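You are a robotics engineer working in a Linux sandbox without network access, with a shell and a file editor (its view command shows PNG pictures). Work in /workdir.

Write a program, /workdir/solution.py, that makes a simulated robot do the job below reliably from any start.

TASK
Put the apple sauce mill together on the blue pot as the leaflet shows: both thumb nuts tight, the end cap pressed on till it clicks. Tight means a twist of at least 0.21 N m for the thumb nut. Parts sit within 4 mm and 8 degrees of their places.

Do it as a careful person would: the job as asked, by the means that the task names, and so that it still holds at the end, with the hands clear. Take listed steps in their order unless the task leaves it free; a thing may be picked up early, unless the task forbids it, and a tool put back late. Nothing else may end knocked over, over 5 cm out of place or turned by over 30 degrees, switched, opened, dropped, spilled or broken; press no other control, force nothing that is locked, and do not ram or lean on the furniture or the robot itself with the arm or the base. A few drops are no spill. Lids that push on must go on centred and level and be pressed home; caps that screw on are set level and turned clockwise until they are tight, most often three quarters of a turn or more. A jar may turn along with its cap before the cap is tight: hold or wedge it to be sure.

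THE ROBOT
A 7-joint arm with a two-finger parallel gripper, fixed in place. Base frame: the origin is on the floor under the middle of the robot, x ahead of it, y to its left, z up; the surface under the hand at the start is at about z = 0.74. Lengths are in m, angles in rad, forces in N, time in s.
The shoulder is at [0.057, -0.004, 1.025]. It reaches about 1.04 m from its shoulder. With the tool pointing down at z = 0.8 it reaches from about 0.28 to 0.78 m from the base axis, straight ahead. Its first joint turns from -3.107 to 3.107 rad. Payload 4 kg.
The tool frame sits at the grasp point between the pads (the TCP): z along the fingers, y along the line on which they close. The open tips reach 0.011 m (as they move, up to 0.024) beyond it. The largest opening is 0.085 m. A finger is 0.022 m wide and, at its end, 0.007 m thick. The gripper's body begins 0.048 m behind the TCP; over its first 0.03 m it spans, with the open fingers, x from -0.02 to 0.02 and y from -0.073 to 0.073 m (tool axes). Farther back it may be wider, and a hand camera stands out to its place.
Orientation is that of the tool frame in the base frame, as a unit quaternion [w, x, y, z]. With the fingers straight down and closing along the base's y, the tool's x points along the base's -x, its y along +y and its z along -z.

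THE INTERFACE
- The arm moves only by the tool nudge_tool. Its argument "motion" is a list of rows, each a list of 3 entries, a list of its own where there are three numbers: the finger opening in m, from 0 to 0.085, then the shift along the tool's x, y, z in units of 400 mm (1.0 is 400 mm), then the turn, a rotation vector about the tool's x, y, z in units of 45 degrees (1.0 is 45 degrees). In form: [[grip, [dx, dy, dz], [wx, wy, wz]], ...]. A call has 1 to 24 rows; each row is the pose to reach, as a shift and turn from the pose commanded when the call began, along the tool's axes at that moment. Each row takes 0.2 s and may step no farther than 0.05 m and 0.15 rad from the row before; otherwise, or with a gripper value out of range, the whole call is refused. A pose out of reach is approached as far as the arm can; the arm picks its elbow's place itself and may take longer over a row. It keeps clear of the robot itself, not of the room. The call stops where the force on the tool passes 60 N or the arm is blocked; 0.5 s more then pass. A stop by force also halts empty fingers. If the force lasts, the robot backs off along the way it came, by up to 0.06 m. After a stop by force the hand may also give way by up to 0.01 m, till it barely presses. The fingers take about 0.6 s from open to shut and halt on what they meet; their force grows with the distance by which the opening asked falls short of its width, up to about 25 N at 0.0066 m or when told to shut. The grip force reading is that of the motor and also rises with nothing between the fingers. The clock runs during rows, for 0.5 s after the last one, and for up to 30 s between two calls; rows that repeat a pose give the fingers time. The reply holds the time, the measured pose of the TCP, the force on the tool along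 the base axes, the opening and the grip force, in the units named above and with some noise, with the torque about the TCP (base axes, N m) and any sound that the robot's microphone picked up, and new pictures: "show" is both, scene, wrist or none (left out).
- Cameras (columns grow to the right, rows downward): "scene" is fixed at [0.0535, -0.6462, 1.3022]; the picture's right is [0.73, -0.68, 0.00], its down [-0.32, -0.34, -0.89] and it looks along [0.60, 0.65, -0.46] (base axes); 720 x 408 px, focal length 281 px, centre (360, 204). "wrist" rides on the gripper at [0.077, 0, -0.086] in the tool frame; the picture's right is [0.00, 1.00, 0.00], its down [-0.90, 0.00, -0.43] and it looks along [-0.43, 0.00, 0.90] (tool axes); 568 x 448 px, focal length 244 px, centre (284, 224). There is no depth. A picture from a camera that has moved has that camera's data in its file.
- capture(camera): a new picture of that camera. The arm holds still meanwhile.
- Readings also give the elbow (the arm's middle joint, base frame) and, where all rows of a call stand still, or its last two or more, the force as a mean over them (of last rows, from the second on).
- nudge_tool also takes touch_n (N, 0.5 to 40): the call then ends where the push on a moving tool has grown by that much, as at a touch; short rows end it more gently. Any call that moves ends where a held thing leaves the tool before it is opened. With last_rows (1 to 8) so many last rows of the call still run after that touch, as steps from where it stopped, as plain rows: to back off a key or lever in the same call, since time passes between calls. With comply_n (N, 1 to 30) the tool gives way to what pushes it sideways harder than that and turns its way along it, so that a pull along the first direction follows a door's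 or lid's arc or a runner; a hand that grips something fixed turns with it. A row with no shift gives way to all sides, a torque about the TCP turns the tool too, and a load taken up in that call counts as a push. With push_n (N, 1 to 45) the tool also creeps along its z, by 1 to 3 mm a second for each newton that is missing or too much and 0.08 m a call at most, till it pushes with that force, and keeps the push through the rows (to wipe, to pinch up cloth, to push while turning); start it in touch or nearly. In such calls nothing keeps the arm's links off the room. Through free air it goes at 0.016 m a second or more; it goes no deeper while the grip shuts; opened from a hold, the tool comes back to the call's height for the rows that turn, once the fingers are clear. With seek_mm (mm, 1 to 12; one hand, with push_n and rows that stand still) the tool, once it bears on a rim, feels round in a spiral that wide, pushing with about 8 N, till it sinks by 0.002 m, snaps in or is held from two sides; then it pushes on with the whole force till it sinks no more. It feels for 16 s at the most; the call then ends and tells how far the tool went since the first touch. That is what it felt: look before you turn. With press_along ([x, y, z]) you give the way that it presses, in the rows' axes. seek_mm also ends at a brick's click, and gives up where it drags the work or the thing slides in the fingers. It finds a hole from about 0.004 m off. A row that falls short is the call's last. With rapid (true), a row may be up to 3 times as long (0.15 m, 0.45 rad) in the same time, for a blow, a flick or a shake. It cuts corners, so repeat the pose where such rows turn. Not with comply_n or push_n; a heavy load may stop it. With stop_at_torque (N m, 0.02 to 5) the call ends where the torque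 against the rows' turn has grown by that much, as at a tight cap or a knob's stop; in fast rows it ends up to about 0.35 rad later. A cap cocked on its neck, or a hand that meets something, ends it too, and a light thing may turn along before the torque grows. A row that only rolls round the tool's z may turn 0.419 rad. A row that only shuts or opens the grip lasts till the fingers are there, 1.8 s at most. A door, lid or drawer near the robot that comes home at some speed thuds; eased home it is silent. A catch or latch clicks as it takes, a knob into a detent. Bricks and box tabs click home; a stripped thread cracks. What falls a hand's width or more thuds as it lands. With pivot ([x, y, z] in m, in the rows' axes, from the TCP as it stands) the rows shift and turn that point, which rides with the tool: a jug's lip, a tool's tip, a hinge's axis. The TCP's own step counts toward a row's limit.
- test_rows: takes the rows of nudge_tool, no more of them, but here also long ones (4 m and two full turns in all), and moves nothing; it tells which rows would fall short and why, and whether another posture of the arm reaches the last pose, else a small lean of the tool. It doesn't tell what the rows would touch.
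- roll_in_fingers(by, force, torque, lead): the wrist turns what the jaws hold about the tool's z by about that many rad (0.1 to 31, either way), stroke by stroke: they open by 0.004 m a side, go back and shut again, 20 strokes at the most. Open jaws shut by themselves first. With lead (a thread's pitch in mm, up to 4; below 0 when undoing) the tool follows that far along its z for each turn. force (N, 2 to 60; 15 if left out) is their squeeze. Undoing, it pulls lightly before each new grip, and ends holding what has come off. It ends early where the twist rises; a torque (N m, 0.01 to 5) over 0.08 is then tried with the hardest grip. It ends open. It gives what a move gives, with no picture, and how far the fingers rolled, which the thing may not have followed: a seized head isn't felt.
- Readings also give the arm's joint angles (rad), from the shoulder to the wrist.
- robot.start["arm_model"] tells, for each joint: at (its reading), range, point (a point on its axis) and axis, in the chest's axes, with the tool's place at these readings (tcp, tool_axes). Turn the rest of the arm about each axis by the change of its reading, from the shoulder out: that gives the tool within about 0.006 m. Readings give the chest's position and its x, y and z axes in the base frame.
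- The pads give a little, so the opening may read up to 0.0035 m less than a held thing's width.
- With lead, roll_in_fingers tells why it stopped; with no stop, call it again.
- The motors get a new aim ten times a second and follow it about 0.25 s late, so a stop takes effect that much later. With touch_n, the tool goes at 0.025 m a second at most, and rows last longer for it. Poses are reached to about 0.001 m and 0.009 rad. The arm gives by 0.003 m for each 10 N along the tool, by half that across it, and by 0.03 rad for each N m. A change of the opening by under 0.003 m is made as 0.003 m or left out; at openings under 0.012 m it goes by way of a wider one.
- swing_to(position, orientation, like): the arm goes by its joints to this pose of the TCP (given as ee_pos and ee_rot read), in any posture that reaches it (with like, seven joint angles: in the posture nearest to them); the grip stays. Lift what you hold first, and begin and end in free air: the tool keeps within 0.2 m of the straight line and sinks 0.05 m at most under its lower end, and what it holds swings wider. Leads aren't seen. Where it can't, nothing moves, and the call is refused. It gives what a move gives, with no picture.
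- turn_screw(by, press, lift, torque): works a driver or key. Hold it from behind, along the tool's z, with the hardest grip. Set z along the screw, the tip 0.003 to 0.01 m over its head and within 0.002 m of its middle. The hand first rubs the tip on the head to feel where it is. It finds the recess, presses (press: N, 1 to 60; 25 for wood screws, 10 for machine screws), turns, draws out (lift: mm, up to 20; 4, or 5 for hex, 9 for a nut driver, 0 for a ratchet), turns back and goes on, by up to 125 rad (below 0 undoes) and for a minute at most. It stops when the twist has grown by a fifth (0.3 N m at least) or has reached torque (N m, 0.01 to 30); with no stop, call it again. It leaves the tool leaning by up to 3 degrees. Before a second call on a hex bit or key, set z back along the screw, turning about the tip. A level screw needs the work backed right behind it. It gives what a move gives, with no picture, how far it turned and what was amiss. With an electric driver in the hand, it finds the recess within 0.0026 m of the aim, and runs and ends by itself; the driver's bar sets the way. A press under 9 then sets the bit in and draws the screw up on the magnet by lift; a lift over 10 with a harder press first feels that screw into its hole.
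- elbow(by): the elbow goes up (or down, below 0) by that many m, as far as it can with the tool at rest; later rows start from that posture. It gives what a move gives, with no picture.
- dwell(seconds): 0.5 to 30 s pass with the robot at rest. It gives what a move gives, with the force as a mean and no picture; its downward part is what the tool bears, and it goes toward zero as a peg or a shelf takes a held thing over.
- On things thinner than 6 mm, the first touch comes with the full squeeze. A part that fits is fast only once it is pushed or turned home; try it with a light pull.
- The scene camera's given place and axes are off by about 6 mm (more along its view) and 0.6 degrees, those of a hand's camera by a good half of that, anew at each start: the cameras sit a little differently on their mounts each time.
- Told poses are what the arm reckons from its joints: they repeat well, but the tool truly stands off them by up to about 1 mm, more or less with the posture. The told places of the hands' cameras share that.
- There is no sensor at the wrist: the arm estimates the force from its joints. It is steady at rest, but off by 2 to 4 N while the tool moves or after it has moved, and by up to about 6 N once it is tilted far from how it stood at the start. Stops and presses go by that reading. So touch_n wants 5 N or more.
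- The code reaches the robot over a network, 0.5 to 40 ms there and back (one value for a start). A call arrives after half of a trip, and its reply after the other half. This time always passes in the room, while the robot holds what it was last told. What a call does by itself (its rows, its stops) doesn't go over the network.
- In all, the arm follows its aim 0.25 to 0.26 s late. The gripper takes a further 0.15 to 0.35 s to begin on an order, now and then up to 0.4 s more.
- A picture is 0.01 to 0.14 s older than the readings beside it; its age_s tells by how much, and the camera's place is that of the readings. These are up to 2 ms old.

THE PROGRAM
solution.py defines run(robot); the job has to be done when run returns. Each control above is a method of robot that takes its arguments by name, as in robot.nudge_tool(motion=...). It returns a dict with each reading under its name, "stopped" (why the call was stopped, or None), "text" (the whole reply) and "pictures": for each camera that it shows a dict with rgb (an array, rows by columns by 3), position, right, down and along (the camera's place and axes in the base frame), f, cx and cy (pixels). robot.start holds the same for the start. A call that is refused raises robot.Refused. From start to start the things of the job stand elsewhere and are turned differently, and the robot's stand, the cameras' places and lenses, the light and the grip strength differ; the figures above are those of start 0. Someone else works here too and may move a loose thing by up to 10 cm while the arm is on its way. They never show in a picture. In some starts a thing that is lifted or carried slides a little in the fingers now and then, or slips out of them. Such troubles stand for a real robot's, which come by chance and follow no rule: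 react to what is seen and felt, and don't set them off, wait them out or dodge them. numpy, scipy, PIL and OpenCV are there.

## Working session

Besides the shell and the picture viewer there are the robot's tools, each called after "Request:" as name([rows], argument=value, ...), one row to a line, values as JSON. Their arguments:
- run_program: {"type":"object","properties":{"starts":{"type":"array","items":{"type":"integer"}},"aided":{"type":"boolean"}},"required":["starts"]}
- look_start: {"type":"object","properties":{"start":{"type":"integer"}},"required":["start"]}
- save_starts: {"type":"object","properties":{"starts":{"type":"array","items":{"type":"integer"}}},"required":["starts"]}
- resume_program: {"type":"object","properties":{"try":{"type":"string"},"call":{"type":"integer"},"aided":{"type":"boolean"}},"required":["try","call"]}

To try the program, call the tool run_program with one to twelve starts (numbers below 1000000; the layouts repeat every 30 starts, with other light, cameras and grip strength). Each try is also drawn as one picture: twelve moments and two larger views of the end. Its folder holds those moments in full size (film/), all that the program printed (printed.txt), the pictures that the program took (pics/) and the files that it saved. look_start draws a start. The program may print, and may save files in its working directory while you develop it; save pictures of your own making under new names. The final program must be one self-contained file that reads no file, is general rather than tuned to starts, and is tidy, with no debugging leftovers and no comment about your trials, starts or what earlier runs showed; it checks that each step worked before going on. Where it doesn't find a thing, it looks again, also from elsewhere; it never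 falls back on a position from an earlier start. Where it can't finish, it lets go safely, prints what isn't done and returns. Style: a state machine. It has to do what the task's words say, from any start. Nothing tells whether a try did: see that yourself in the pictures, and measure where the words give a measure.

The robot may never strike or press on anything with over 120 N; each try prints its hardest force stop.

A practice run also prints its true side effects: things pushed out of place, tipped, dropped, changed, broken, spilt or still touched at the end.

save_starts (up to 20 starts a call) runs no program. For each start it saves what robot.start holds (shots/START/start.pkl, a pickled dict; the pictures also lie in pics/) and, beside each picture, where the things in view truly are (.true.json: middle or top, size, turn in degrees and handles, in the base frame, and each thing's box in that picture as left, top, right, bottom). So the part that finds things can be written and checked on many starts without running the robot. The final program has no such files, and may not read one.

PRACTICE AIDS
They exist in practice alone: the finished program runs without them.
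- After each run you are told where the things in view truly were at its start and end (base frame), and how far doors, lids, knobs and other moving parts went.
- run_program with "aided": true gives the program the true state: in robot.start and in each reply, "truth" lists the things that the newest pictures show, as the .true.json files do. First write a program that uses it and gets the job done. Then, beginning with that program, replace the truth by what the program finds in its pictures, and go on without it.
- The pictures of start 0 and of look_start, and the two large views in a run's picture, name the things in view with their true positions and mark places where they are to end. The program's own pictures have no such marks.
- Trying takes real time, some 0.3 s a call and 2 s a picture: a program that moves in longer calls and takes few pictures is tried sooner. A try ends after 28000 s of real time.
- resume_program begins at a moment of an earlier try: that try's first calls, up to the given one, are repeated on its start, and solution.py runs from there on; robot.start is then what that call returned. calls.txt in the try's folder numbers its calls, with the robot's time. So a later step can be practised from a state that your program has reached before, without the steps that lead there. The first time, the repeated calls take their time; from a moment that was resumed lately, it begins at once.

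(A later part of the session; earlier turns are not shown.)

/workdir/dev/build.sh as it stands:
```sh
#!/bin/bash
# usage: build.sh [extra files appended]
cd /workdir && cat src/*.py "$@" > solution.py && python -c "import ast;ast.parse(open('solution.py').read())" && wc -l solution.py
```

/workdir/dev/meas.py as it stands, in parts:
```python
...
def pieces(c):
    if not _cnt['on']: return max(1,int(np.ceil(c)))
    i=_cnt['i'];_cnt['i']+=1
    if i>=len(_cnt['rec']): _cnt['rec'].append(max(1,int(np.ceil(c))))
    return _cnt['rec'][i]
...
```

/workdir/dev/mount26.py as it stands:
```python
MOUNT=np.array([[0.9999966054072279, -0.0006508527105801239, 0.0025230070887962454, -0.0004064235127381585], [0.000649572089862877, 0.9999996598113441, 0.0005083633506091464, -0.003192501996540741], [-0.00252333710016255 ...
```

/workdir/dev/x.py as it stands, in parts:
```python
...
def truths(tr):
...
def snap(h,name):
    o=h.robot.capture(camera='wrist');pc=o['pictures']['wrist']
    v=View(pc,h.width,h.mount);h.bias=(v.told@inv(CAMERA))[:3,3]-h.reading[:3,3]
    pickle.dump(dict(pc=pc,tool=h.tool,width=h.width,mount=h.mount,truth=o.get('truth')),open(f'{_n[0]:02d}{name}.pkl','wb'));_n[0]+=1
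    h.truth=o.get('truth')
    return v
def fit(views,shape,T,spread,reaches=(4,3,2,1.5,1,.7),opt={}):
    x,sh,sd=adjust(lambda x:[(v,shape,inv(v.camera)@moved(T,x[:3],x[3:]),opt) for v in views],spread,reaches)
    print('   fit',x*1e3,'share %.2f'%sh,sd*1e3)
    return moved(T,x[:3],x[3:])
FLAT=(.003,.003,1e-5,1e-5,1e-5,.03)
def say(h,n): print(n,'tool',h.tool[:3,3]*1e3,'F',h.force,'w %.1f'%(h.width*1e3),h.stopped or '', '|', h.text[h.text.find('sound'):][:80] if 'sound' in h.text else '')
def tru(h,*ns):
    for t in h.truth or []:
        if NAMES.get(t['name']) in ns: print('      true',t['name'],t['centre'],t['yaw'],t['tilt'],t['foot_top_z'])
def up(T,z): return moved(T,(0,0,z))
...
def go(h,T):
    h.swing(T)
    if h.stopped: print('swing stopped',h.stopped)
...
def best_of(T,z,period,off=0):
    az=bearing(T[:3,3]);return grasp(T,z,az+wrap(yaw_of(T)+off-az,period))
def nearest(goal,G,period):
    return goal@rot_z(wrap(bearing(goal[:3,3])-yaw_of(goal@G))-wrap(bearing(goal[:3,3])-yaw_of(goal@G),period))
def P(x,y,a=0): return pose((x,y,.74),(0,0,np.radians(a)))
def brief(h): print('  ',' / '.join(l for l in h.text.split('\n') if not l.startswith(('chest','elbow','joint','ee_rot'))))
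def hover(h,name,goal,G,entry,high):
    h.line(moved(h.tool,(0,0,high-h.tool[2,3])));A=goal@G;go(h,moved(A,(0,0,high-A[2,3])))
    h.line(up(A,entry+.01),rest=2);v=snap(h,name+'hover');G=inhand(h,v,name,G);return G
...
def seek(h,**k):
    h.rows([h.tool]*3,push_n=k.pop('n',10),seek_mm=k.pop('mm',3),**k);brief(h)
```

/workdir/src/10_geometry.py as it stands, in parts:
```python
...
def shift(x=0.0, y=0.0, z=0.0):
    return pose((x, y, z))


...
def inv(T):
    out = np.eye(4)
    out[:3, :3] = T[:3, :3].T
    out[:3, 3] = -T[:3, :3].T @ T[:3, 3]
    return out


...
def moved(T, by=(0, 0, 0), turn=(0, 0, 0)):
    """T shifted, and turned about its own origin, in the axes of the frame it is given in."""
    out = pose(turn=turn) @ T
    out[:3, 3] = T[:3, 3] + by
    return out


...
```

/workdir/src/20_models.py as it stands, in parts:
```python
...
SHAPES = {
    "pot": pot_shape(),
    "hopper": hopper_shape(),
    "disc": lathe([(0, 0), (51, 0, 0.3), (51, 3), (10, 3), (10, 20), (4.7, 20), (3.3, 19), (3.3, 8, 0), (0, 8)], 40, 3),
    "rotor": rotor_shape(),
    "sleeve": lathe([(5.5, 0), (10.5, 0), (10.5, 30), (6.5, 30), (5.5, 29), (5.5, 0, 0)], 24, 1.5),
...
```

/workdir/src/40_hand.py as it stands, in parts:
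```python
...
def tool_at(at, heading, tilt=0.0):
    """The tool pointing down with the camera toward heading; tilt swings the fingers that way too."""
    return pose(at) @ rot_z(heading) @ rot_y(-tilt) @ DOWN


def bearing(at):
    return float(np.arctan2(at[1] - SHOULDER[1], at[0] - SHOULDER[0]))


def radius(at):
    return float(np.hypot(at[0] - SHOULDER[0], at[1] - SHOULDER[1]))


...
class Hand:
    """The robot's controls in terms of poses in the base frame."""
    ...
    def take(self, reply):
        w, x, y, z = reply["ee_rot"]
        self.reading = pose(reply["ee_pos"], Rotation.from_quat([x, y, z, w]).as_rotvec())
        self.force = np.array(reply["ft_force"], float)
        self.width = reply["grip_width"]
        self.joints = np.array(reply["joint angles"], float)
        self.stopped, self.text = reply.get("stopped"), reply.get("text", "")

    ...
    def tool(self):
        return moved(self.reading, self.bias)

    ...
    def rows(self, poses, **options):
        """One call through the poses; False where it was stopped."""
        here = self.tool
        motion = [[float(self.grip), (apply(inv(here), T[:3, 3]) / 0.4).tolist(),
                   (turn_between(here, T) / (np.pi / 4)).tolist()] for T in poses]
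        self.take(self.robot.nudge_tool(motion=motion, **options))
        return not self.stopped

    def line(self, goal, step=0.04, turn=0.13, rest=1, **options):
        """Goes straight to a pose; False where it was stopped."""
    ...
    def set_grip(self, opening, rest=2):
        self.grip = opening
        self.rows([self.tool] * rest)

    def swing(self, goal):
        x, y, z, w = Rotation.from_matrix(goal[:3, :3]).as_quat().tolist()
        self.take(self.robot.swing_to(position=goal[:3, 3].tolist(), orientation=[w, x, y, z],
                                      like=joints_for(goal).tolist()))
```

Request:
resume_program(try="012_start26", call=120, aided=true)

```text
start 26: the program ran to its end; ended at 398 s after 169 calls; force stops 0; side effects: none; picture: runs/015_start26/film.png
truly, at the start (base frame, m): mill pot middle [0.651, 0.051, 0.813], turned -89.0 degrees; mill hopper middle [0.631, 0.361, 0.773], turned -103.0 degrees; sieve disc middle [0.432, -0.068, 0.75], turned 155.0 degrees; mill rotor middle [0.403, -0.199, 0.787], turned -93.0 degrees; spacer sleeve middle [0.465, 0.167, 0.755], turned -129.0 degrees; bridge bar middle [0.357, 0.128, 0.745], turned 57.0 degrees; mill crank middle [0.547, -0.221, 0.761], turned 18.0 degrees; thumb nut middle [0.358, 0.269, 0.749], turned 83.0 degrees; thumb nut middle [0.457, 0.439, 0.749], turned -20.0 degrees
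truly, at the end (base frame, m): mill pot middle [0.651, 0.051, 0.813], turned -89.0 degrees; mill hopper middle [0.65, 0.052, 0.832], turned -89.0 degrees; sieve disc middle [0.65, 0.052, 0.812], turned 171.0 degrees; mill rotor middle [0.65, 0.052, 0.854], turned -89.0 degrees; spacer sleeve middle [0.651, 0.052, 0.849], turned -146.0 degrees; bridge bar middle [0.651, 0.052, 0.87], turned 91.0 degrees; mill crank middle [0.547, -0.221, 0.761], turned 18.0 degrees; thumb nut middle [0.653, -0.053, 0.887], turned 122.0 degrees; thumb nut middle [0.457, 0.439, 0.749], turned -20.0 degrees; end cap middle [0.699, -0.287, 0.748], turned -41.0 degrees; rotor rest middle [0.665, -0.155, 0.756], turned -90.0 degrees; apple sauce mill leaflet middle [0.893, 0.086, 0.873], turned -89.0 degrees; topping spoon middle [0.725, -0.34, 0.809], turned -90.0 degrees; topping spoon middle [0.725, -0.39, 0.809], turned -90.0 degrees; topping spoon middle [0.725, -0.44, 0.809], turned -90.0 degrees; spoon block middle [0.725, -0.445, 0.755], turned -90.0 degrees
0.  1.4 1. ] w 27.6  | 
      true thumb nut [0.358, 0.269, 0.749] 83.0 0 [0.74, 0.758]
      true thumb nut [0.457, 0.439, 0.749] -20.0 0 [0.74, 0.758]
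      true thumb nut [0.358, 0.269, 0.779] 83.0 0 [0.769, 0.788]
      true thumb nut [0.457, 0.439, 0.749] -20.0 0 [0.74, 0.758]
   fit [ 0.02 -0.09 -1.04  1.79 -1.14  0.  ] share 0.55 [ 0.39  0.38  0.49 13.94 13.75 19.95]
   lean 0.29
   fit [-0.35  0.02 -0.33 -0.86  3.99  0.09] share 0.56 [ 0.44  0.27  0.48 15.09 12.76 19.89]
   lean 0.38
(0, 0) from [-0.03  0.57] -0.09 to [ 0.03 -0.55] -0.09 z 7.6 in [-0.7  2.  -0.2]
(1, 0) from [ 1.76 -0.5 ] -0.09 to [0.39 0.05] 0.37 z 7.9 in [-1.   1.3  0.9]
(-1, 0) from [-0.37 -1.05] -0.09 to [-0.54  0.08] -0.20 z 7.7 in [ 0.1 -0.6 -0.2]
(0, 1) from [-0.15  1.17] 0.37 to [0.18 0.31] -0.09 z 8.9 in [-0.4  2.  -0.8]
(0, -1) from [-0.22 -1.02] -0.09 to [-0.09 -0.89] -0.09 z 7.4 in [1.3 2.2 0.1]
(2, 0) from [1.86 0.41] -0.09 to [1.35 0.14] -0.09 z 9.9 in [-1.4  2.6  3.2]
(0, 2) from [0.14 2.27] -0.09 to [0.25 1.28] -0.09 z 10.3 in [-1.6  0.7  2.7]
   exact [ 0.2  -0.21 -0.16  0.65  1.86  6.47]
   exact [ 0.26  0.15 -0.08  0.66  1.86 -1.52]
nut tool [651.16 -54.13 909.14] F [-1.   1.4  0.5] w 27.2 stopped in row 7: the force on the tool changed by as much as was asked; the commanded pose now lies on the row's line, as far along as the tool got | 
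[([0.653, -0.053, 0.89], 36.0, 0)]
   clock: 324.1 / ee_pos: [0.6519, -0.0526, 0.9094] / ft_force: [0.6, 2.0, -0.1] / wrist_torque: [0.06, 0.0, -0.18] / grip_width: 0.0279 / grasp_force: 30.6
[([0.653, -0.053, 0.89], 39.0, 0)]
   clock: 330.6 / ee_pos: [0.6533, -0.0535, 0.9089] / ft_force: [2.8, 3.2, 1.4] / wrist_torque: [-0.57, -0.04, 0.07] / grip_width: 0.0279 / grasp_force: 30.9
[([0.653, -0.054, 0.89], -98.0, 0)]
   clock: 334.8 / ee_pos: [0.6519, -0.054, 0.9086] / ft_force: [0.4, 1.1, 2.1] / wrist_torque: [-0.18, -0.01, 0.0] / grip_width: 0.0279 / grasp_force: 30.7
[([0.653, -0.053, 0.889], 123.0, 0)]
   clock: 366.0 / ee_pos: [0.6525, -0.0534, 0.9075] / ft_force: [-0.7, 1.8, -0.7] / mean force: [-0.6, 1.8, -0.63] / wrist_torque: [-0.2, -0.06, 0.02] / grip_width: 0.042 / grasp_force: 0.0 / fingers rolled: 6.283 / strokes: 3
[([0.653, -0.053, 0.888], 123.0, 0)]
   clock: 398.2 / ee_pos: [0.6524, -0.0533, 0.9071] / ft_force: [-1.0, 1.5, -0.6] / mean force: [-1.03, 1.41, -0.6] / wrist_torque: [-0.18, -0.08, -0.03] / grip_width: 0.0416 / grasp_force: 0.0 / fingers rolled: 6.283 / strokes: 3
[([0.653, -0.053, 0.887], 122.0, 0)]
```

```bash
cd /workdir; sed -n '30,62p' runs/015*/printed.txt | cut -c1-400; tail -1 runs/015*/calls.txt
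```

```text
   exact [ 0.61 -0.29 -0.35 -2.19  4.14 -0.35]
   exact [-0.36 -0.42  0.68 -2.19  4.14 -0.35]
bar tool [649.49  50.87 917.17] F [-1.   1.3 -1. ] w 24.1  | 
   fit [ 0.02 -0.03 -0.01  0.98  0.45 -0.25] share 0.80 [ 0.16  0.09  0.18  3.49 17.63  0.53]
   lean 0.55
(0, 0) from [ 0.59 -0.84] -0.03 to [-0.66 -0.05] -0.03 z 17.1 in [ 2.   2.1 -1.9]
(1, 0) from [ 1.4  -0.05] -0.03 to [1.01 0.36] -0.03 z 20.7 STOP [-0.8  0.   0.7]
(-1, 0) from [-0.59  0.38] 0.13 to [-1.16 -0.36] -0.03 z 16.8 in [-0.7  1.1 -0.5]
(0, 1) from [0.27 1.62] -0.03 to [-0.55 -0.06] -0.12 z 16.5 in [ 1.   1.8 -0.7]
(0, -1) from [ 0.21 -1.49] -0.03 to [ 0.6 -0.9] 0.13 z 20.6 in [-1.3  1.3  5.2]
(0, 0, 0.5) from [-0.01 -0.46] 0.45 to [-0.31 -0.37] 0.13 z 18.7 in [0.9 0.7 0.2]
(0, 0, -0.5) from [ 0.14 -0.7 ] -0.52 to [-0.48 -0.39] -0.36 z 17.4 in [ 0.1  1.1 -0.2]
(2, 0) from [ 2.48 -0.28] 0.21 to [ 2.66 -0.68] 0.29 z 20.7 in [-0.7  2.1  4.7]
(0, 2) from [-0.15  2.  ] 0.13 to [0.06 2.1 ] 0.13 z 20.8 STOP [-0.3  1.7  1.2]
   fit [-0.01  0.03  0.19  3.21 -0.75  2.84] share 0.79 [ 0.16  0.08  0.17  3.48 17.67  0.52]
   lean 0.24
bar on tool [648.78  52.29 912.  ] F [-0.4  0.7  1.9] w 24.1  | 
   clock: 263.1 / ee_pos: [0.6499, 0.0491, 0.9045] / ft_force: [-0.3, 1.2, 0.0] / mean force: [-0.34, 0.69, 5.41] / wrist_torque: [-0.19, 0.08, -0.01] / grip_width: 0.0241 / grasp_force: 30.6 / the tool went since the first touch: [0.0002, -0.0032, -0.0073] / stopped in row 3: it sank and bears again, or is held from two sides; the commanded pose is now the measured one
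[-1.91  0.14 13.72]
      true bridge bar [0.65, 0.05, 0.885] 91.0 2 [0.877, 0.893]
bar down tool [649.84  49.53 904.67] F [-0.4  0.8  0.4] w 24.1 stopped in row 3: the force on the tool changed by as much as was asked; the commanded pose now lies on the row's line, as far along as the tool got | 
      true bridge bar [0.651, 0.052, 0.87] 91.0 0 [0.865, 0.875]
   fit [-1.19 -0.68 -0.    0.   -0.   -0.87] share 0.67 [ 0.11  0.1   0.01  0.01  0.01 29.11]
   exact [-0.98 -0.78  0.07  1.15  2.58  1.37]
   exact [ 0.53  0.13  0.05  2.88 -7.47 -0.5 ]
shut tool [356.66 268.2  768.73] F [0.  1.4 1. ] w 27.6  | 
      true thumb nut [0.358, 0.269, 0.749] 83.0 0 [0.74, 0.758]
      true thumb nut [0.457, 0.439, 0.749] -20.0 0 [0.74, 0.758]
      true thumb nut [0.358, 0.269, 0.779] 83.0 0 [0.769, 0.788]
      true thumb nut [0.457, 0.439, 0.749] -20.0 0 [0.74, 0.758]
   fit [ 0.02 -0.09 -1.04  1.79 -1.14  0.  ] share 0.55 [ 0.39  0.38  0.49 13.94 13.75 19.95]
   lean 0.29
   fit [-0.35  0.02 -0.33 -0.86  3.99  0.09] share 0.56 [ 0.44  0.27  0.48 15.09 12.76 19.89]
289 398.2 s capture
```

```bash
cd /workdir && cat > dev/ex6.py <<'EOF'
def nuts(h): print([ (t['centre'],t['yaw'],t['tilt']) for t in h.truth if t['name']=='thumb nut' and t['centre'][2]>.8])
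def qpick(h,name,T,z,period,opening):
    c=T[:3,3];G=best_of(T,z,period);h.line(moved(h.tool,(0,0,max(0,.95-h.tool[2,3]))),rest=0)
    go(h,up(T@G,.19));h.grip=opening;h.line(up(T@G,.06),rest=2);T=fit([snap(h,name)],SHAPES[name],T,FLAT)
    h.line(T@G,step=.02,rest=1);G=inv(T)@h.tool;h.set_grip(0,1);say(h,'shut')
    return G
def qput(h,name,goal,G,entry,opening,high,release=True):
    G=hover(h,name,goal,G,entry,high);A=goal@G
    h.line(up(A,entry+.003),rest=1);h.line(up(A,-.003),step=.005,touch_n=6,rest=0);say(h,name+' down');print('left',(h.tool-A)[:3,3]*1e3)
    if (h.tool-A)[2,3]>entry-.003: seek(h);h.line(moved(h.tool,(0,0,A[2,3]-.003-h.tool[2,3])),step=.005,touch_n=6,rest=0);say(h,'again')
    if release:
        h.set_grip(opening,1);h.line(h.tool@shift(z=-.06),rest=1);snap(h,name+'free');tru(h,name)
    return G
def tq(h): return h.text.split('wrist_torque: ')[1].split('\n')[0]
def clock(h): return h.text.split('clock: ')[1].split('\n')[0]
def stroke(h,a,dz,grip,step=.4,**k):
    n=pieces(abs(a)/step)
    m=[[grip,[0,0,0],[0,0,0]]]+[[grip,[0,0,dz*i/n/.4],[0,0,a*i/n/(np.pi/4)]] for i in range(1,n+1)]
    h.take(h.robot.nudge_tool(motion=m,**k));print('  stroke',clock(h),a,'q7 %.2f'%h.joints[6],h.reading[:3,3]*1e3,h.force,tq(h),h.width,(h.stopped or '')[:60])
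def run(robot):
    h=Hand.__new__(Hand);h.robot=robot;h.mount=MOUNT;h.bias=np.zeros(3);h.grip=.085
    h.take(robot.dwell(seconds=.5))
    pot=P(.64998,.05046,-89.06);c=P(.6495,.051,-89.1)
    G=qpick(h,'sleeve',P(.465,.167),.034,1e-3,.04);qput(h,'sleeve',nearest(up(c,.094),G,1e-3),G,.068,.035,.99)
    G=qpick(h,'bar',P(.357,.128,57),.0255,np.pi,.045);qput(h,'bar',nearest(up(c,.125),G,np.pi),G,.022,.035,.99)
    for k,T in enumerate((P(.358,.269),P(.457,.439))):
        G=qpick(h,'nut',T,.028,1e-3,.045);qput(h,'nut',nearest(up(pot@shift(.104*(1-2*k)),.141),G,1e-3),G,.006,.035,.96,False)
        stroke(h,2.6,.0004,0)
        for i in range(9):
            stroke(h,-2.6-h.joints[6] if False else -5.2,0,.037);stroke(h,5.2,.0008,0,stop_at_torque=.12)
            if h.stopped: break
        snap(h,'nut');nuts(h)
        if k==0:
            stroke(h,-1.5,0,.037);stroke(h,0,0,0)
            for i in range(10): stroke(h,.1,0,0)
            snap(h,'nut');nuts(h)
        else:
            for t in(.25,.4):
                h.take(robot.roll_in_fingers(by=2,force=30,torque=t,lead=1.0));brief(h);snap(h,'roll');nuts(h)
        h.set_grip(.04,1);h.line(up(h.tool,.06))
    T=P(.547,-.221,18)@shift(-.032)
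    G=qpick(h,'crank',T,.026,np.pi/2,.04);qput(h,'crank',nearest(up(c,.139),G,np.pi),G,.012,.035,.97)
    G=qpick(h,'cap',P(.699,-.287),.026,1e-3,.04);qput(h,'cap',nearest(up(c,.152),G,1e-3),G,.010,.035,.97,False)
    for n in(10,20,30,40):
        h.rows([h.tool]*6,push_n=n);brief(h);snap(h,'cap');tru(h,'cap')
    h.set_grip(.035,1);h.line(up(h.tool,.06));snap(h,'end');tru(h,'cap','crank')
EOF
dev/build.sh dev/x.py dev/mount26.py dev/ex6.py
```

```text
620 solution.py
```

Request:
resume_program(try="012_start26", call=120, aided=true)

```text
start 26: the program crashed; ended at 336 s after 104 calls; force stops 0; side effects: none; picture: runs/016_start26/film.png
truly, at the start (base frame, m): mill pot middle [0.651, 0.051, 0.813], turned -89.0 degrees; mill hopper middle [0.631, 0.361, 0.773], turned -103.0 degrees; sieve disc middle [0.432, -0.068, 0.75], turned 155.0 degrees; mill rotor middle [0.403, -0.199, 0.787], turned -93.0 degrees; spacer sleeve middle [0.465, 0.167, 0.755], turned -129.0 degrees; bridge bar middle [0.357, 0.128, 0.745], turned 57.0 degrees; mill crank middle [0.547, -0.221, 0.761], turned 18.0 degrees; thumb nut middle [0.358, 0.269, 0.749], turned 83.0 degrees; thumb nut middle [0.457, 0.439, 0.749], turned -20.0 degrees
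truly, at the end (base frame, m): mill pot middle [0.652, 0.041, 0.813], turned -92.0 degrees; mill hopper middle [0.651, 0.042, 0.832], turned -92.0 degrees; sieve disc middle [0.651, 0.042, 0.812], turned 168.0 degrees; mill rotor middle [0.651, 0.042, 0.854], turned -92.0 degrees; bridge bar middle [0.651, 0.042, 0.87], turned 88.0 degrees; mill crank middle [0.548, -0.238, 0.761], turned 8.0 degrees; thumb nut middle [0.649, -0.063, 0.889], turned 52.0 degrees; thumb nut middle [0.653, 0.177, 0.754], turned 171.0 degrees; end cap middle [0.699, -0.287, 0.748], turned -41.0 degrees; apple sauce mill leaflet middle [0.893, 0.086, 0.873], turned -89.0 degrees; rotor rest middle [0.665, -0.155, 0.756], turned -90.0 degrees; topping spoon middle [0.725, -0.34, 0.809], turned -90.0 degrees
; the c
[([0.649, -0.063, 0.889], 52.0, 0), ([0.656, 0.157, 0.891], 3.0, 25)]
   clock: 289.9 / ee_pos: [0.6578, 0.1532, 0.9166] / ft_force: [-1.6, 1.7, -0.4] / mean force: [-1.77, 1.85, -0.22] / wrist_torque: [-0.19, -0.18, -0.05] / grip_width: 0.0412 / grasp_force: 0.1 / heard: thud / fingers rolled: 2.007 / strokes: 2
[([0.649, -0.063, 0.889], 52.0, 0)]
   clock: 292.3 / ee_pos: [0.6578, 0.1532, 0.9166] / ft_force: [-1.6, 1.6, -0.3] / mean force: [-1.63, 1.67, -0.39] / wrist_torque: [-0.19, -0.2, -0.01] / grip_width: 0.0 / grasp_force: 16.0 / fingers rolled: 0.0 / strokes: 0 / stopped: the jaws are shut, and hold nothing
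[([0.649, -0.063, 0.889], 52.0, 0)]
   fit [-0.64 -0.51  0.   -0.    0.    2.15] share 0.66 [0.08 0.1  0.01 0.01 0.01 2.34]
shut tool [ 516.11 -231.4   765.94] F [-0.2  1.9 -0.1] w 22.0  | 
   fit [ 0.48 -0.14  0.02  1.98 -7.97 -0.62] share 0.18 [ 0.34  0.29  0.73  8.5  11.6  10.5 ]
   lean 0.48
crank down tool [650.17  51.63 925.54] F [0.2 1.9 0.6] w 0.0 stopped in row 3: the force on the tool changed by as much as was asked; the commanded pose now lies on the row's line, as far along as the tool got | 
left [ 0.99  0.23 20.72]
   clock: 332.1 / ee_pos: [0.6496, 0.0517, 0.9252] / ft_force: [1.1, 1.2, 8.9] / mean force: [1.4, 1.59, 8.39] / wrist_torque: [-0.3, -0.03, 0.0] / grip_width: 0.0 / grasp_force: 25.3 / the tool went since the first touch: [-0.0014, 0.0004, 0.0]
again tool [648.17  51.93 925.44] F [-0.1  2.   0.6] w 0.0 stopped in row 3: the force on the tool changed by as much as was asked; the commanded pose now lies on the row's line, as far along as the tool got | 
      true mill crank [0.548, -0.238, 0.761] 8.0 0 [0.74, 0.782]
Traceback (most recent call last):
  File "solution.py", line 617, in run
    G=qpick(h,'cap',P(.699,-.287),.026,1e-3,.04);qput(h,'cap',nearest(up(c,.152),G,1e-3),G,.010,.035,.97,False)
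  File "solution.py", line 578, in qpick
    go(h,up(T@G,.19));h.grip=opening;h.line(up(T@G,.06),rest=2);T=fit([snap(h,name)],SHAPES[name],T,FLAT)
    ~~^^^^^^^^^^^^^^^
  File "solution.py", line 528, in go
    h.swing(T)
    ~~~~~~~^^^
  File "solution.py", line 488, in swing
    like=joints_for(goal).tolist()))
         ^^^^^^^^^^^^^^^^^^^^^^^
AttributeError: 'NoneType' object has no attribute 'tolist'
```

```bash
cd /workdir; head -85 runs/016*/printed.txt | cut -c1-330; tail -1 runs/016*/calls.txt
```

```text
   fit [-0.86 -0.7  -0.    0.    0.    0.51] share 0.66 [ 0.11  0.11  0.01  0.01  0.01 29.36]
shut tool [463.99 166.4  774.1 ] F [ 0.4  0.9 -0.1] w 21.6  | 
   fit [-0.6  -0.14  0.46 -3.75 -3.2   0.15] share 0.69 [ 0.3   0.23  0.33  8.45  5.63 19.59]
   lean 0.38
sleeve down tool [650.44  51.37 866.31] F [-1.3  1.6  3.7] w 20.8  | 
left [ 0.13  0.18 -1.43]
      true spacer sleeve [0.651, 0.052, 0.849] -139.0 0 [0.834, 0.864]
   fit [-0.91 -0.56 -0.    0.   -0.   -1.88] share 0.91 [0.05 0.06 0.01 0.01 0.01 0.52]
shut tool [355.47 128.16 765.74] F [ 1.3  0.8 -0.8] w 24.1  | 
   fit [-0.74 -0.42 -0.79 -2.95 -4.19  1.53] share 0.79 [ 0.16  0.09  0.17  3.5  17.95  0.51]
   lean 0.32
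bar down tool [649.33  51.05 890.28] F [0.7 1.5 0.9] w 24.1  | 
left [-0.09 -0.54 -1.15]
      true bridge bar [0.65, 0.051, 0.87] 91.0 0 [0.865, 0.875]
   fit [-1.27 -0.72 -0.    0.   -0.    0.74] share 0.63 [ 0.12  0.11  0.01  0.01  0.01 29.31]
shut tool [357.18 268.88 767.84] F [1.3 1.4 0. ] w 27.2  | 
   fit [ 1.01  0.02 -0.63 -1.44  6.16  0.12] share 0.14 [ 0.6   0.38  0.66 18.06 16.43 19.94]
   lean 0.50
nut down tool [651.54 -53.93 912.93] F [0.4 0.1 0.6] w 27.2 stopped in row 3: the force on the tool changed by as much as was asked; the commanded pose now lies on the row's line, as far along as the tool got | 
left [ 0.44 -0.43  3.66]
   clock: 222.3 / ee_pos: [0.6497, -0.0626, 0.9125] / ft_force: [3.0, 3.0, 1.9] / mean force: [-0.82, 0.52, 7.64] / wrist_torque: [0.03, 0.07, -0.06] / grip_width: 0.0272 / grasp_force: 30.3 / the tool went since the first touch: [-0.0021, -0.0092, -0.0005]
again tool [649.44 -63.23 912.33] F [ 2.   2.9 -0.1] w 27.2 stopped in row 2: the force on the tool changed by as much as was asked; the commanded pose now lies on the row's line, as far along as the tool got | 
  stroke 226.5 2.6 q7 -2.05 [648.9 -62.9 912.3] [0.5 3.4 0.5] [-0.16, -0.15, -0.03] 0.0272 
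  stroke 231.7 -5.2 q7 2.06 [648.5 -64.2 912.4] [-0.3  2.2  1. ] [-0.31, -0.01, -0.03] 0.0372 
  stroke 236.9 5.2 q7 0.28 [648.  -63.2 912. ] [0.7 2.5 0.2] [-0.24, 0.08, -0.03] 0.0272 stopped in row 8: the torque grew by the amount asked; the c
[([0.649, -0.063, 0.889], 111.0, 0)]
  stroke 239.0 -1.5 q7 1.23 [648.4 -63.6 911.7] [-0.2  0.9  0.5] [-0.12, 0.02, 0.04] 0.0372 
  stroke 240.7 0 q7 1.23 [648.2 -63.1 912. ] [0.7 0.4 0.8] [-0.07, 0.0, -0.01] 0.0276 
  stroke 241.7 0.1 q7 1.14 [648.1 -63.1 912. ] [0.5 1.4 0.3] [-0.02, 0.08, 0.06] 0.0276 
  stroke 242.6 0.1 q7 1.05 [648.1 -63.2 912. ] [-0.1  1.3  0.2] [-0.22, 0.04, 0.04] 0.0276 
  stroke 243.5 0.1 q7 0.96 [648.2 -63.2 912. ] [-1.2  0.8  1.1] [-0.17, -0.21, 0.06] 0.0276 
  stroke 244.4 0.1 q7 0.87 [648.1 -63.1 911.9] [-0.8  2.  -0.3] [-0.22, -0.14, -0.05] 0.0276 
  stroke 245.3 0.1 q7 0.78 [648.1 -63.2 911.9] [-1.   1.8  0.7] [-0.29, -0.12, 0.0] 0.0272 
  stroke 246.2 0.1 q7 0.69 [648.1 -63.1 911.9] [-0.1  2.3  0.4] [-0.35, 0.02, 0.03] 0.0272 
  stroke 247.3 0.1 q7 0.60 [648.1 -63.1 911.8] [-0.4  2.2  0.7] [-0.32, 0.03, 0.03] 0.0272 
  stroke 248.2 0.1 q7 0.50 [648.1 -63.1 911.8] [1.3 1.6 1.3] [-0.3, 0.17, 0.06] 0.0272 
  stroke 249.1 0.1 q7 0.41 [648.1 -63.1 911.8] [1.3 3.2 0.9] [-0.46, 0.12, 0.1] 0.0272 
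  stroke 250.0 0.1 q7 0.32 [648.1 -63.1 911.8] [ 0.4  3.2 -0.1] [-0.38, -0.07, -0.07] 0.0272 
[([0.648, -0.063, 0.889], 52.0, 0)]
   fit [-1.5  -1.03 -0.    0.   -0.   -2.28] share 0.65 [ 0.11  0.11  0.01  0.01  0.01 29.33]
shut tool [456.3  437.72 768.  ] F [ 0.1  1.  -0.2] w 27.6  | 
   fit [-0.1  -0.85 -0.37  4.26  3.1   0.37] share 0.53 [ 0.5   0.3   0.52 15.13 13.49 19.93]
   lean 0.28
nut down tool [648.63 155.2  909.64] F [2.6 2.5 4.2] w 27.6  | 
left [-0.33  0.4   0.18]
  stroke 272.1 2.6 q7 -2.12 [649.5 155.4 909.5] [1.1 1.4 4.3] [-0.3, 0.04, -0.01] 0.0276 
  stroke 277.8 -5.2 q7 2.15 [649.1 155.1 906.6] [-0.5  1.7  0.9] [-0.22, 0.0, -0.02] 0.0364 
  stroke 282.1 5.2 q7 0.14 [652.8 156.5 911.4] [0.1 1.5 1.2] [-0.27, 0.08, 0.02] 0.0272 stopped in row 8: the torque grew by the amount asked; the c
[([0.649, -0.063, 0.889], 52.0, 0), ([0.656, 0.157, 0.891], 3.0, 25)]
   clock: 289.9 / ee_pos: [0.6578, 0.1532, 0.9166] / ft_force: [-1.6, 1.7, -0.4] / mean force: [-1.77, 1.85, -0.22] / wrist_torque: [-0.19, -0.18, -0.05] / grip_width: 0.0412 / grasp_force: 0.1 / heard: thud / fingers rolled: 2.007 / strokes: 2
[([0.649, -0.063, 0.889], 52.0, 0)]
   clock: 292.3 / ee_pos: [0.6578, 0.1532, 0.9166] / ft_force: [-1.6, 1.6, -0.3] / mean force: [-1.63, 1.67, -0.39] / wrist_torque: [-0.19, -0.2, -0.01] / grip_width: 0.0 / grasp_force: 16.0 / fingers rolled: 0.0 / strokes: 0 / stopped: the jaws are shut, and hold nothing
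[([0.649, -0.063, 0.889], 52.0, 0)]
   fit [-0.64 -0.51  0.   -0.    0.    2.15] share 0.66 [0.08 0.1  0.01 0.01 0.01 2.34]
shut tool [ 516.11 -231.4   765.94] F [-0.2  1.9 -0.1] w 22.0  | 
   fit [ 0.48 -0.14  0.02  1.98 -7.97 -0.62] share 0.18 [ 0.34  0.29  0.73  8.5  11.6  10.5 ]
   lean 0.48
crank down tool [650.17  51.63 925.54] F [0.2 1.9 0.6] w 0.0 stopped in row 3: the force on the tool changed by as much as was asked; the commanded pose now lies on the row's line, as far along as the tool got | 
left [ 0.99  0.23 20.72]
   clock: 332.1 / ee_pos: [0.6496, 0.0517, 0.9252] / ft_force: [1.1, 1.2, 8.9] / mean force: [1.4, 1.59, 8.39] / wrist_torque: [-0.3, -0.03, 0.0] / grip_width: 0.0 / grasp_force: 25.3 / the tool went since the first touch: [-0.0014, 0.0004, 0.0]
again tool [648.17  51.93 925.44] F [-0.1  2.   0.6] w 0.0 stopped in row 3: the force on the tool changed by as much as was asked; the commanded pose now lies on the row's line, as far along as the tool got | 
      true mill crank [0.548, -0.238, 0.761] 8.0 0 [0.74, 0.782]
Traceback (most recent call last):
  File "solution.py", line 617, in run
    G=qpick(h,'cap',P(.699,-.287),.026,1e-3,.04);qput(h,'cap',nearest(up(c,.152),G,1e-3),G,.010,.035,.97,False)
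  File "solution.py", line 578, in qpick
    go(h,up(T@G,.19));h.grip=opening;h.line(up(T@G,.06),rest=2);T=fit([snap(h,name)],SHAPES[name],T,FLAT)
    ~~^^^^^^^^^^^^^^^
  File "solution.py", line 528, in go
    h.swing(T)
    ~~~~~~~^^^
  File "solution.py", line 488, in swing
    like=joints_for(goal).tolist()))
         ^^^^^^^^^^^^^^^^^^^^^^^
AttributeError: 'NoneType' object has no attribute 'tolist'
224 336.2 s nudge_tool
```

```bash
cd /workdir
cat > dev/ex8.py <<'EOF'
def polar(r,az,z): return [0.06+r*np.cos(az),r*np.sin(az),z]
def run(robot):
    h=Hand(robot);seen={}
    def S(n):
        snap(h,n);seen.update(truths(h.truth))
    seen.update(truths(robot.start['truth']))
    for i,(r,az,t) in enumerate(((.40,.42,.05),(.40,-.55,.05),(.58,-.5,.35),(.58,-.1,.35),(.58,.3,.35))):
        T=tool_at(polar(r,az,1.0),az,t)
        if i==0: h.swing(T);h.line(T,rest=1)
        else: h.line(T,rest=2)
        S('sv')
    c=seen['pot'][0][:3,3];az=bearing(c);r=min(radius(c),.62)
    for d,z in((1.9,.93),(.65,.96),(-.65,.93),(-1.9,.96)):
        h.line(tool_at(polar(r,az,z),az+d),rest=2);S('cp')
    for d in(-.35,0,.22):
        h.line(tool_at(polar(radius(c),az+d,.97),az+d,.4),rest=2);S('far')
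    c=seen['bar'][0][:3,3];az=bearing(c);r=min(radius(c),.62)
    for d,z in((1.9,.915),(.65,.915),(-.65,.915),(-1.9,.915)):
        h.line(tool_at(polar(r,az,z),az+d),rest=2);S('cb')
EOF
dev/build.sh dev/x.py dev/ex8.py
```

```text
592 solution.py
```

Request:
run_program(starts=[0,1,2,3,4,5,6,7,8,9], aided=true)

```text
start 0: the program ran to its end; ended at 52 s after 33 calls; force stops 0; side effects: none; picture: runs/017_start0/film.png
truly, at the start (base frame, m): mill pot middle [0.744, 0.126, 0.813], turned 5.0 degrees; mill hopper middle [0.753, 0.446, 0.773], turned 169.0 degrees; sieve disc middle [0.523, -0.247, 0.75], turned 115.0 degrees; mill rotor middle [0.557, -0.052, 0.787], turned -170.0 degrees; spacer sleeve middle [0.642, 0.282, 0.755], turned 8.0 degrees; bridge bar middle [0.461, 0.048, 0.745], turned 173.0 degrees; mill crank middle [0.768, -0.014, 0.761], turned -168.0 degrees; thumb nut middle [0.568, 0.442, 0.749], turned -31.0 degrees; thumb nut middle [0.437, 0.259, 0.749], turned -161.0 degrees; end cap middle [0.708, -0.21, 0.748], turned -94.0 degrees; rotor rest middle [0.765, -0.105, 0.756], turned -90.0 degrees
truly, at the end (base frame, m): mill pot middle [0.744, 0.126, 0.813], turned 5.0 degrees; mill hopper middle [0.753, 0.446, 0.773], turned 169.0 degrees; sieve disc middle [0.523, -0.247, 0.75], turned 115.0 degrees; mill rotor middle [0.557, -0.052, 0.787], turned -170.0 degrees; spacer sleeve middle [0.642, 0.282, 0.755], turned 8.0 degrees; bridge bar middle [0.461, 0.048, 0.745], turned 173.0 degrees; mill crank middle [0.768, -0.014, 0.761], turned -168.0 degrees; thumb nut middle [0.568, 0.442, 0.749], turned -31.0 degrees; thumb nut middle [0.437, 0.259, 0.749], turned -161.0 degrees; end cap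 middle [0.708, -0.21, 0.748], turned -94.0 degrees; rotor rest middle [0.765, -0.105, 0.756], turned -90.0 degrees

start 1: the program ran to its end; ended at 51 s after 33 calls; force stops 0; side effects: none; picture: runs/017_start1/film.png
truly, at the start (base frame, m): mill pot middle [0.695, 0.096, 0.813], turned -91.0 degrees; mill hopper middle [0.756, 0.415, 0.773], turned -87.0 degrees; sieve disc middle [0.447, 0.018, 0.75], turned 31.0 degrees; mill rotor middle [0.83, -0.054, 0.787], turned 72.0 degrees; spacer sleeve middle [0.509, 0.152, 0.755], turned -125.0 degrees; bridge bar middle [0.58, 0.1, 0.745], turned -90.0 degrees; mill crank middle [0.645, -0.196, 0.761], turned 80.0 degrees; thumb nut middle [0.403, 0.166, 0.749], turned 150.0 degrees; thumb nut middle [0.443, 0.353, 0.749], turned 110.0 degrees; end cap middle [0.629, -0.123, 0.748], turned 96.0 degrees
truly, at the end (base frame, m): mill pot middle [0.695, 0.096, 0.813], turned -91.0 degrees; mill hopper middle [0.756, 0.415, 0.773], turned -87.0 degrees; sieve disc middle [0.447, 0.018, 0.75], turned 31.0 degrees; mill rotor middle [0.83, -0.054, 0.787], turned 72.0 degrees; spacer sleeve middle [0.509, 0.152, 0.755], turned -125.0 degrees; bridge bar middle [0.58, 0.1, 0.745], turned -90.0 degrees; mill crank middle [0.645, -0.196, 0.761], turned 80.0 degrees; thumb nut middle [0.403, 0.166, 0.749], turned 150.0 degrees; thumb nut middle [0.443, 0.353, 0.749], turned 110.0 degrees; end cap middle [0.629, -0.123, 0.748], turned 96.0 degrees; rotor rest middle [0.758, -0.081, 0.756], turned -99.0 degrees; apple sauce mill leaflet middle [0.993, 0.108, 0.873], turned -89.0 degrees

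start 2: the program ran to its end; ended at 52 s after 33 calls; force stops 0; side effects: none; picture: runs/017_start2/film.png
truly, at the start (base frame, m): mill pot middle [0.69, 0.099, 0.813], turned 139.0 degrees; mill hopper middle [0.651, 0.424, 0.773], turned -78.0 degrees; sieve disc middle [0.58, -0.105, 0.75], turned -90.0 degrees; mill rotor middle [0.658, -0.128, 0.781], turned -118.0 degrees; spacer sleeve middle [0.513, 0.453, 0.755], turned 20.0 degrees; bridge bar middle [0.383, 0.11, 0.745], turned 96.0 degrees; mill crank middle [0.666, -0.211, 0.761], turned 36.0 degrees; thumb nut middle [0.45, 0.161, 0.749], turned -79.0 degrees; thumb nut middle [0.455, 0.461, 0.749], turned -71.0 degrees; end cap middle [0.456, -0.159, 0.748], turned 41.0 degrees
truly, at the end (base frame, m): mill pot middle [0.69, 0.099, 0.813], turned 139.0 degrees; mill hopper middle [0.651, 0.424, 0.773], turned -78.0 degrees; sieve disc middle [0.58, -0.105, 0.75], turned -90.0 degrees; mill rotor middle [0.658, -0.128, 0.781], turned -118.0 degrees; spacer sleeve middle [0.513, 0.453, 0.755], turned 20.0 degrees; bridge bar middle [0.383, 0.11, 0.745], turned 96.0 degrees; mill crank middle [0.666, -0.211, 0.761], turned 36.0 degrees; thumb nut middle [0.45, 0.161, 0.749], turned -79.0 degrees; thumb nut middle [0.455, 0.461, 0.749], turned -71.0 degrees; end cap middle [0.456, -0.159, 0.748], turned 41.0 degrees; rotor rest middle [0.715, -0.105, 0.756], turned -90.0 degrees

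start 3: the program ran to its end; ended at 52 s after 33 calls; force stops 0; side effects: none; picture: runs/017_start3/film.png
truly, at the start (base frame, m): mill pot middle [0.697, 0.047, 0.813], turned -91.0 degrees; mill hopper middle [0.781, 0.427, 0.773], turned 11.0 degrees; sieve disc middle [0.471, -0.168, 0.75], turned -87.0 degrees; mill rotor middle [0.726, -0.241, 0.781], turned -157.0 degrees; spacer sleeve middle [0.606, 0.324, 0.755], turned -111.0 degrees; bridge bar middle [0.478, 0.043, 0.745], turned -143.0 degrees; mill crank middle [0.633, -0.316, 0.761], turned -83.0 degrees; thumb nut middle [0.49, 0.214, 0.749], turned -136.0 degrees; thumb nut middle [0.514, 0.389, 0.749], turned -105.0 degrees; end cap middle [0.615, -0.182, 0.748], turned 172.0 degrees
truly, at the end (base frame, m): mill pot middle [0.697, 0.047, 0.813], turned -91.0 degrees; mill hopper middle [0.781, 0.427, 0.773], turned 11.0 degrees; sieve disc middle [0.471, -0.168, 0.75], turned -87.0 degrees; mill rotor middle [0.726, -0.241, 0.781], turned -157.0 degrees; spacer sleeve middle [0.606, 0.324, 0.755], turned -111.0 degrees; bridge bar middle [0.478, 0.043, 0.745], turned -143.0 degrees; mill crank middle [0.633, -0.316, 0.761], turned -83.0 degrees; thumb nut middle [0.49, 0.214, 0.749], turned -136.0 degrees; thumb nut middle [0.514, 0.389, 0.749], turned -105.0 degrees; end cap middle [0.615, -0.182, 0.748], turned 172.0 degrees; rotor rest middle [0.751, -0.159, 0.756], turned -64.0 degrees; apple sauce mill leaflet middle [0.921, 0.046, 0.873], turned -88.0 degrees

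start 4: the program ran to its end; ended at 52 s after 33 calls; force stops 0; side effects: none; picture: runs/017_start4/film.png
truly, at the start (base frame, m): mill pot middle [0.711, 0.232, 0.813], turned 98.0 degrees; mill hopper middle [0.725, 0.511, 0.773], turned -84.0 degrees; sieve disc middle [0.502, -0.049, 0.75], turned -120.0 degrees; mill rotor middle [0.554, -0.065, 0.781], turned 87.0 degrees; spacer sleeve middle [0.487, 0.528, 0.755], turned 126.0 degrees; bridge bar middle [0.515, 0.282, 0.745], turned -110.0 degrees; mill crank middle [0.571, -0.175, 0.761], turned 167.0 degrees; thumb nut middle [0.841, 0.312, 0.749], turned 128.0 degrees; thumb nut middle [0.594, 0.466, 0.749], turned 174.0 degrees; end cap middle [0.606, -0.01, 0.748], turned 21.0 degrees
truly, at the end (base frame, m): mill pot middle [0.711, 0.232, 0.813], turned 98.0 degrees; mill hopper middle [0.725, 0.511, 0.773], turned -84.0 degrees; sieve disc middle [0.502, -0.049, 0.75], turned -120.0 degrees; mill rotor middle [0.554, -0.065, 0.781], turned 87.0 degrees; spacer sleeve middle [0.487, 0.528, 0.755], turned 126.0 degrees; bridge bar middle [0.515, 0.282, 0.745], turned -110.0 degrees; mill crank middle [0.571, -0.175, 0.761], turned 167.0 degrees; thumb nut middle [0.841, 0.312, 0.749], turned 128.0 degrees; thumb nut middle [0.594, 0.466, 0.749], turned 174.0 degrees; end cap middle [0.606, -0.01, 0.748], turned 21.0 degrees; rotor rest middle [0.765, -0.005, 0.756], turned -90.0 degrees

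start 5: the program ran to its end; ended at 52 s after 33 calls; force stops 0; side effects: none; picture: runs/017_start5/film.png
truly, at the start (base frame, m): mill pot middle [0.757, 0.152, 0.813], turned -79.0 degrees; mill hopper middle [0.778, 0.448, 0.773], turned 95.0 degrees; sieve disc middle [0.619, -0.175, 0.75], turned 166.0 degrees; mill rotor middle [0.628, -0.215, 0.79], turned -12.0 degrees; spacer sleeve middle [0.578, 0.389, 0.755], turned 138.0 degrees; bridge bar middle [0.508, 0.167, 0.745], turned 71.0 degrees; mill crank middle [0.698, -0.034, 0.761], turned -18.0 degrees; thumb nut middle [0.485, 0.351, 0.749], turned 33.0 degrees; thumb nut middle [0.614, 0.036, 0.749], turned -40.0 degrees; end cap middle [0.72, -0.106, 0.748], turned 95.0 degrees
truly, at the end (base frame, m): mill pot middle [0.757, 0.152, 0.813], turned -79.0 degrees; mill hopper middle [0.778, 0.448, 0.773], turned 95.0 degrees; sieve disc middle [0.619, -0.175, 0.75], turned 166.0 degrees; mill rotor middle [0.628, -0.215, 0.79], turned -12.0 degrees; spacer sleeve middle [0.578, 0.389, 0.755], turned 138.0 degrees; bridge bar middle [0.508, 0.167, 0.745], turned 71.0 degrees; mill crank middle [0.698, -0.034, 0.761], turned -18.0 degrees; thumb nut middle [0.485, 0.351, 0.749], turned 33.0 degrees; thumb nut middle [0.614, 0.036, 0.749], turned -40.0 degrees; end cap middle [0.72, -0.106, 0.748], turned 95.0 degrees; rotor rest middle [0.815, -0.105, 0.756], turned -90.0 degrees

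start 6: the program ran to its end; ended at 53 s after 33 calls; force stops 0; side effects: none; picture: runs/017_start6/film.png
truly, at the start (base frame, m): mill pot middle [0.755, 0.15, 0.813], turned -90.0 degrees; mill hopper middle [0.773, 0.467, 0.773], turned -86.0 degrees; sieve disc middle [0.604, -0.12, 0.75], turned -117.0 degrees; mill rotor middle [0.615, 0.104, 0.787], turned 52.0 degrees; spacer sleeve middle [0.647, 0.199, 0.755], turned -58.0 degrees; bridge bar middle [0.535, 0.2, 0.745], turned -94.0 degrees; mill crank middle [0.547, -0.255, 0.761], turned 15.0 degrees; thumb nut middle [0.637, 0.405, 0.749], turned -128.0 degrees; thumb nut middle [0.584, 0.489, 0.749], turned 140.0 degrees; end cap middle [0.749, -0.241, 0.748], turned 157.0 degrees
truly, at the end (base frame, m): mill pot middle [0.755, 0.15, 0.813], turned -90.0 degrees; mill hopper middle [0.773, 0.467, 0.773], turned -86.0 degrees; sieve disc middle [0.604, -0.12, 0.75], turned -117.0 degrees; mill rotor middle [0.615, 0.104, 0.787], turned 52.0 degrees; spacer sleeve middle [0.647, 0.199, 0.755], turned -58.0 degrees; bridge bar middle [0.535, 0.2, 0.745], turned -94.0 degrees; mill crank middle [0.547, -0.255, 0.761], turned 15.0 degrees; thumb nut middle [0.637, 0.405, 0.749], turned -128.0 degrees; thumb nut middle [0.584, 0.489, 0.749], turned 140.0 degrees

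start 7: the program ran to its end; ended at 51 s after 33 calls; force stops 0; side effects: none; picture: runs/017_start7/film.png
truly, at the start (base frame, m): mill pot middle [0.686, 0.049, 0.813], turned -90.0 degrees; mill hopper middle [0.691, 0.405, 0.773], turned -82.0 degrees; sieve disc middle [0.412, -0.116, 0.75], turned -164.0 degrees; mill rotor middle [0.447, -0.019, 0.787], turned 89.0 degrees; spacer sleeve middle [0.504, 0.179, 0.755], turned -102.0 degrees; bridge bar middle [0.446, 0.149, 0.745], turned 83.0 degrees; mill crank middle [0.593, -0.21, 0.761], turned 114.0 degrees; thumb nut middle [0.568, 0.173, 0.749], turned 46.0 degrees; thumb nut middle [0.383, 0.282, 0.749], turned -59.0 degrees; end cap middle [0.751, -0.276, 0.748], turned 142.0 degrees
truly, at the end (base frame, m): mill pot middle [0.686, 0.049, 0.813], turned -90.0 degrees; mill hopper middle [0.691, 0.405, 0.773], turned -82.0 degrees; sieve disc middle [0.412, -0.116, 0.75], turned -164.0 degrees; mill rotor middle [0.447, -0.019, 0.787], turned 89.0 degrees; spacer sleeve middle [0.504, 0.179, 0.755], turned -102.0 degrees; bridge bar middle [0.446, 0.149, 0.745], turned 83.0 degrees; mill crank middle [0.593, -0.21, 0.761], turned 114.0 degrees; thumb nut middle [0.568, 0.173, 0.749], turned 46.0 degrees; thumb nut middle [0.383, 0.282, 0.749], turned -59.0 degrees; end cap middle [0.751, -0.276, 0.748], turned 142.0 degrees; rotor rest middle [0.715, -0.155, 0.756], turned -90.0 degrees

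start 8: the program ran to its end; ended at 51 s after 33 calls; force stops 0; side effects: none; picture: runs/017_start8/film.png
truly, at the start (base frame, m): mill pot middle [0.636, 0.106, 0.813], turned -73.0 degrees; mill hopper middle [0.693, 0.461, 0.773], turned 89.0 degrees; sieve disc middle [0.368, 0.061, 0.75], turned -59.0 degrees; mill rotor middle [0.393, -0.149, 0.787], turned 30.0 degrees; spacer sleeve middle [0.409, 0.33, 0.755], turned 110.0 degrees; bridge bar middle [0.486, 0.045, 0.745], turned -89.0 degrees; mill crank middle [0.391, -0.263, 0.761], turned 114.0 degrees; thumb nut middle [0.633, 0.306, 0.749], turned -98.0 degrees; thumb nut middle [0.48, 0.3, 0.749], turned 123.0 degrees; end cap middle [0.593, -0.155, 0.748], turned -63.0 degrees
truly, at the end (base frame, m): mill pot middle [0.636, 0.106, 0.813], turned -73.0 degrees; mill hopper middle [0.693, 0.461, 0.773], turned 89.0 degrees; sieve disc middle [0.368, 0.061, 0.75], turned -59.0 degrees; mill rotor middle [0.393, -0.149, 0.787], turned 30.0 degrees; spacer sleeve middle [0.409, 0.33, 0.755], turned 110.0 degrees; bridge bar middle [0.486, 0.045, 0.745], turned -89.0 degrees; mill crank middle [0.391, -0.263, 0.761], turned 114.0 degrees; thumb nut middle [0.633, 0.306, 0.749], turned -98.0 degrees; thumb nut middle [0.48, 0.3, 0.749], turned 123.0 degrees; rotor rest middle [0.665, -0.105, 0.756], turned -90.0 degrees; apple sauce mill leaflet middle [0.879, 0.09, 0.873], turned -89.0 degrees; topping spoon middle [0.725, -0.29, 0.809], turned -90.0 degrees

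start 9: the program ran to its end; ended at 50 s after 33 calls; force stops 0; side effects: none; picture: runs/017_start9/film.png
truly, at the start (base frame, m): mill pot middle [0.644, -0.207, 0.813], turned -96.0 degrees; mill hopper middle [0.663, 0.124, 0.773], turned -89.0 degrees; sieve disc middle [0.409, -0.563, 0.75], turned 175.0 degrees; mill rotor middle [0.685, -0.52, 0.755], turned -22.0 degrees; spacer sleeve middle [0.498, -0.095, 0.755], turned 101.0 degrees; bridge bar middle [0.422, -0.3, 0.745], turned -120.0 degrees; mill crank middle [0.544, -0.476, 0.761], turned -116.0 degrees; thumb nut middle [0.326, -0.001, 0.749], turned 175.0 degrees; thumb nut middle [0.736, -0.039, 0.749], turned 129.0 degrees; end cap middle [0.611, -0.562, 0.748], turned 114.0 degrees; rotor rest middle [0.642, -0.398, 0.756], turned -84.0 degrees
truly, at the end (base frame, m): mill pot middle [0.644, -0.207, 0.813], turned -96.0 degrees; mill hopper middle [0.663, 0.124, 0.773], turned -89.0 degrees; sieve disc middle [0.409, -0.563, 0.75], turned 175.0 degrees; mill rotor middle [0.685, -0.52, 0.755], turned -22.0 degrees; spacer sleeve middle [0.498, -0.095, 0.755], turned 101.0 degrees; bridge bar middle [0.422, -0.3, 0.745], turned -120.0 degrees; mill crank middle [0.544, -0.476, 0.761], turned -116.0 degrees; thumb nut middle [0.326, -0.001, 0.749], turned 175.0 degrees; thumb nut middle [0.736, -0.039, 0.749], turned 129.0 degrees; end cap middle [0.611, -0.562, 0.748], turned 114.0 degrees; rotor rest middle [0.642, -0.398, 0.756], turned -84.0 degrees; topping spoon middle [0.725, -0.59, 0.809], turned -90.0 degrees
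```

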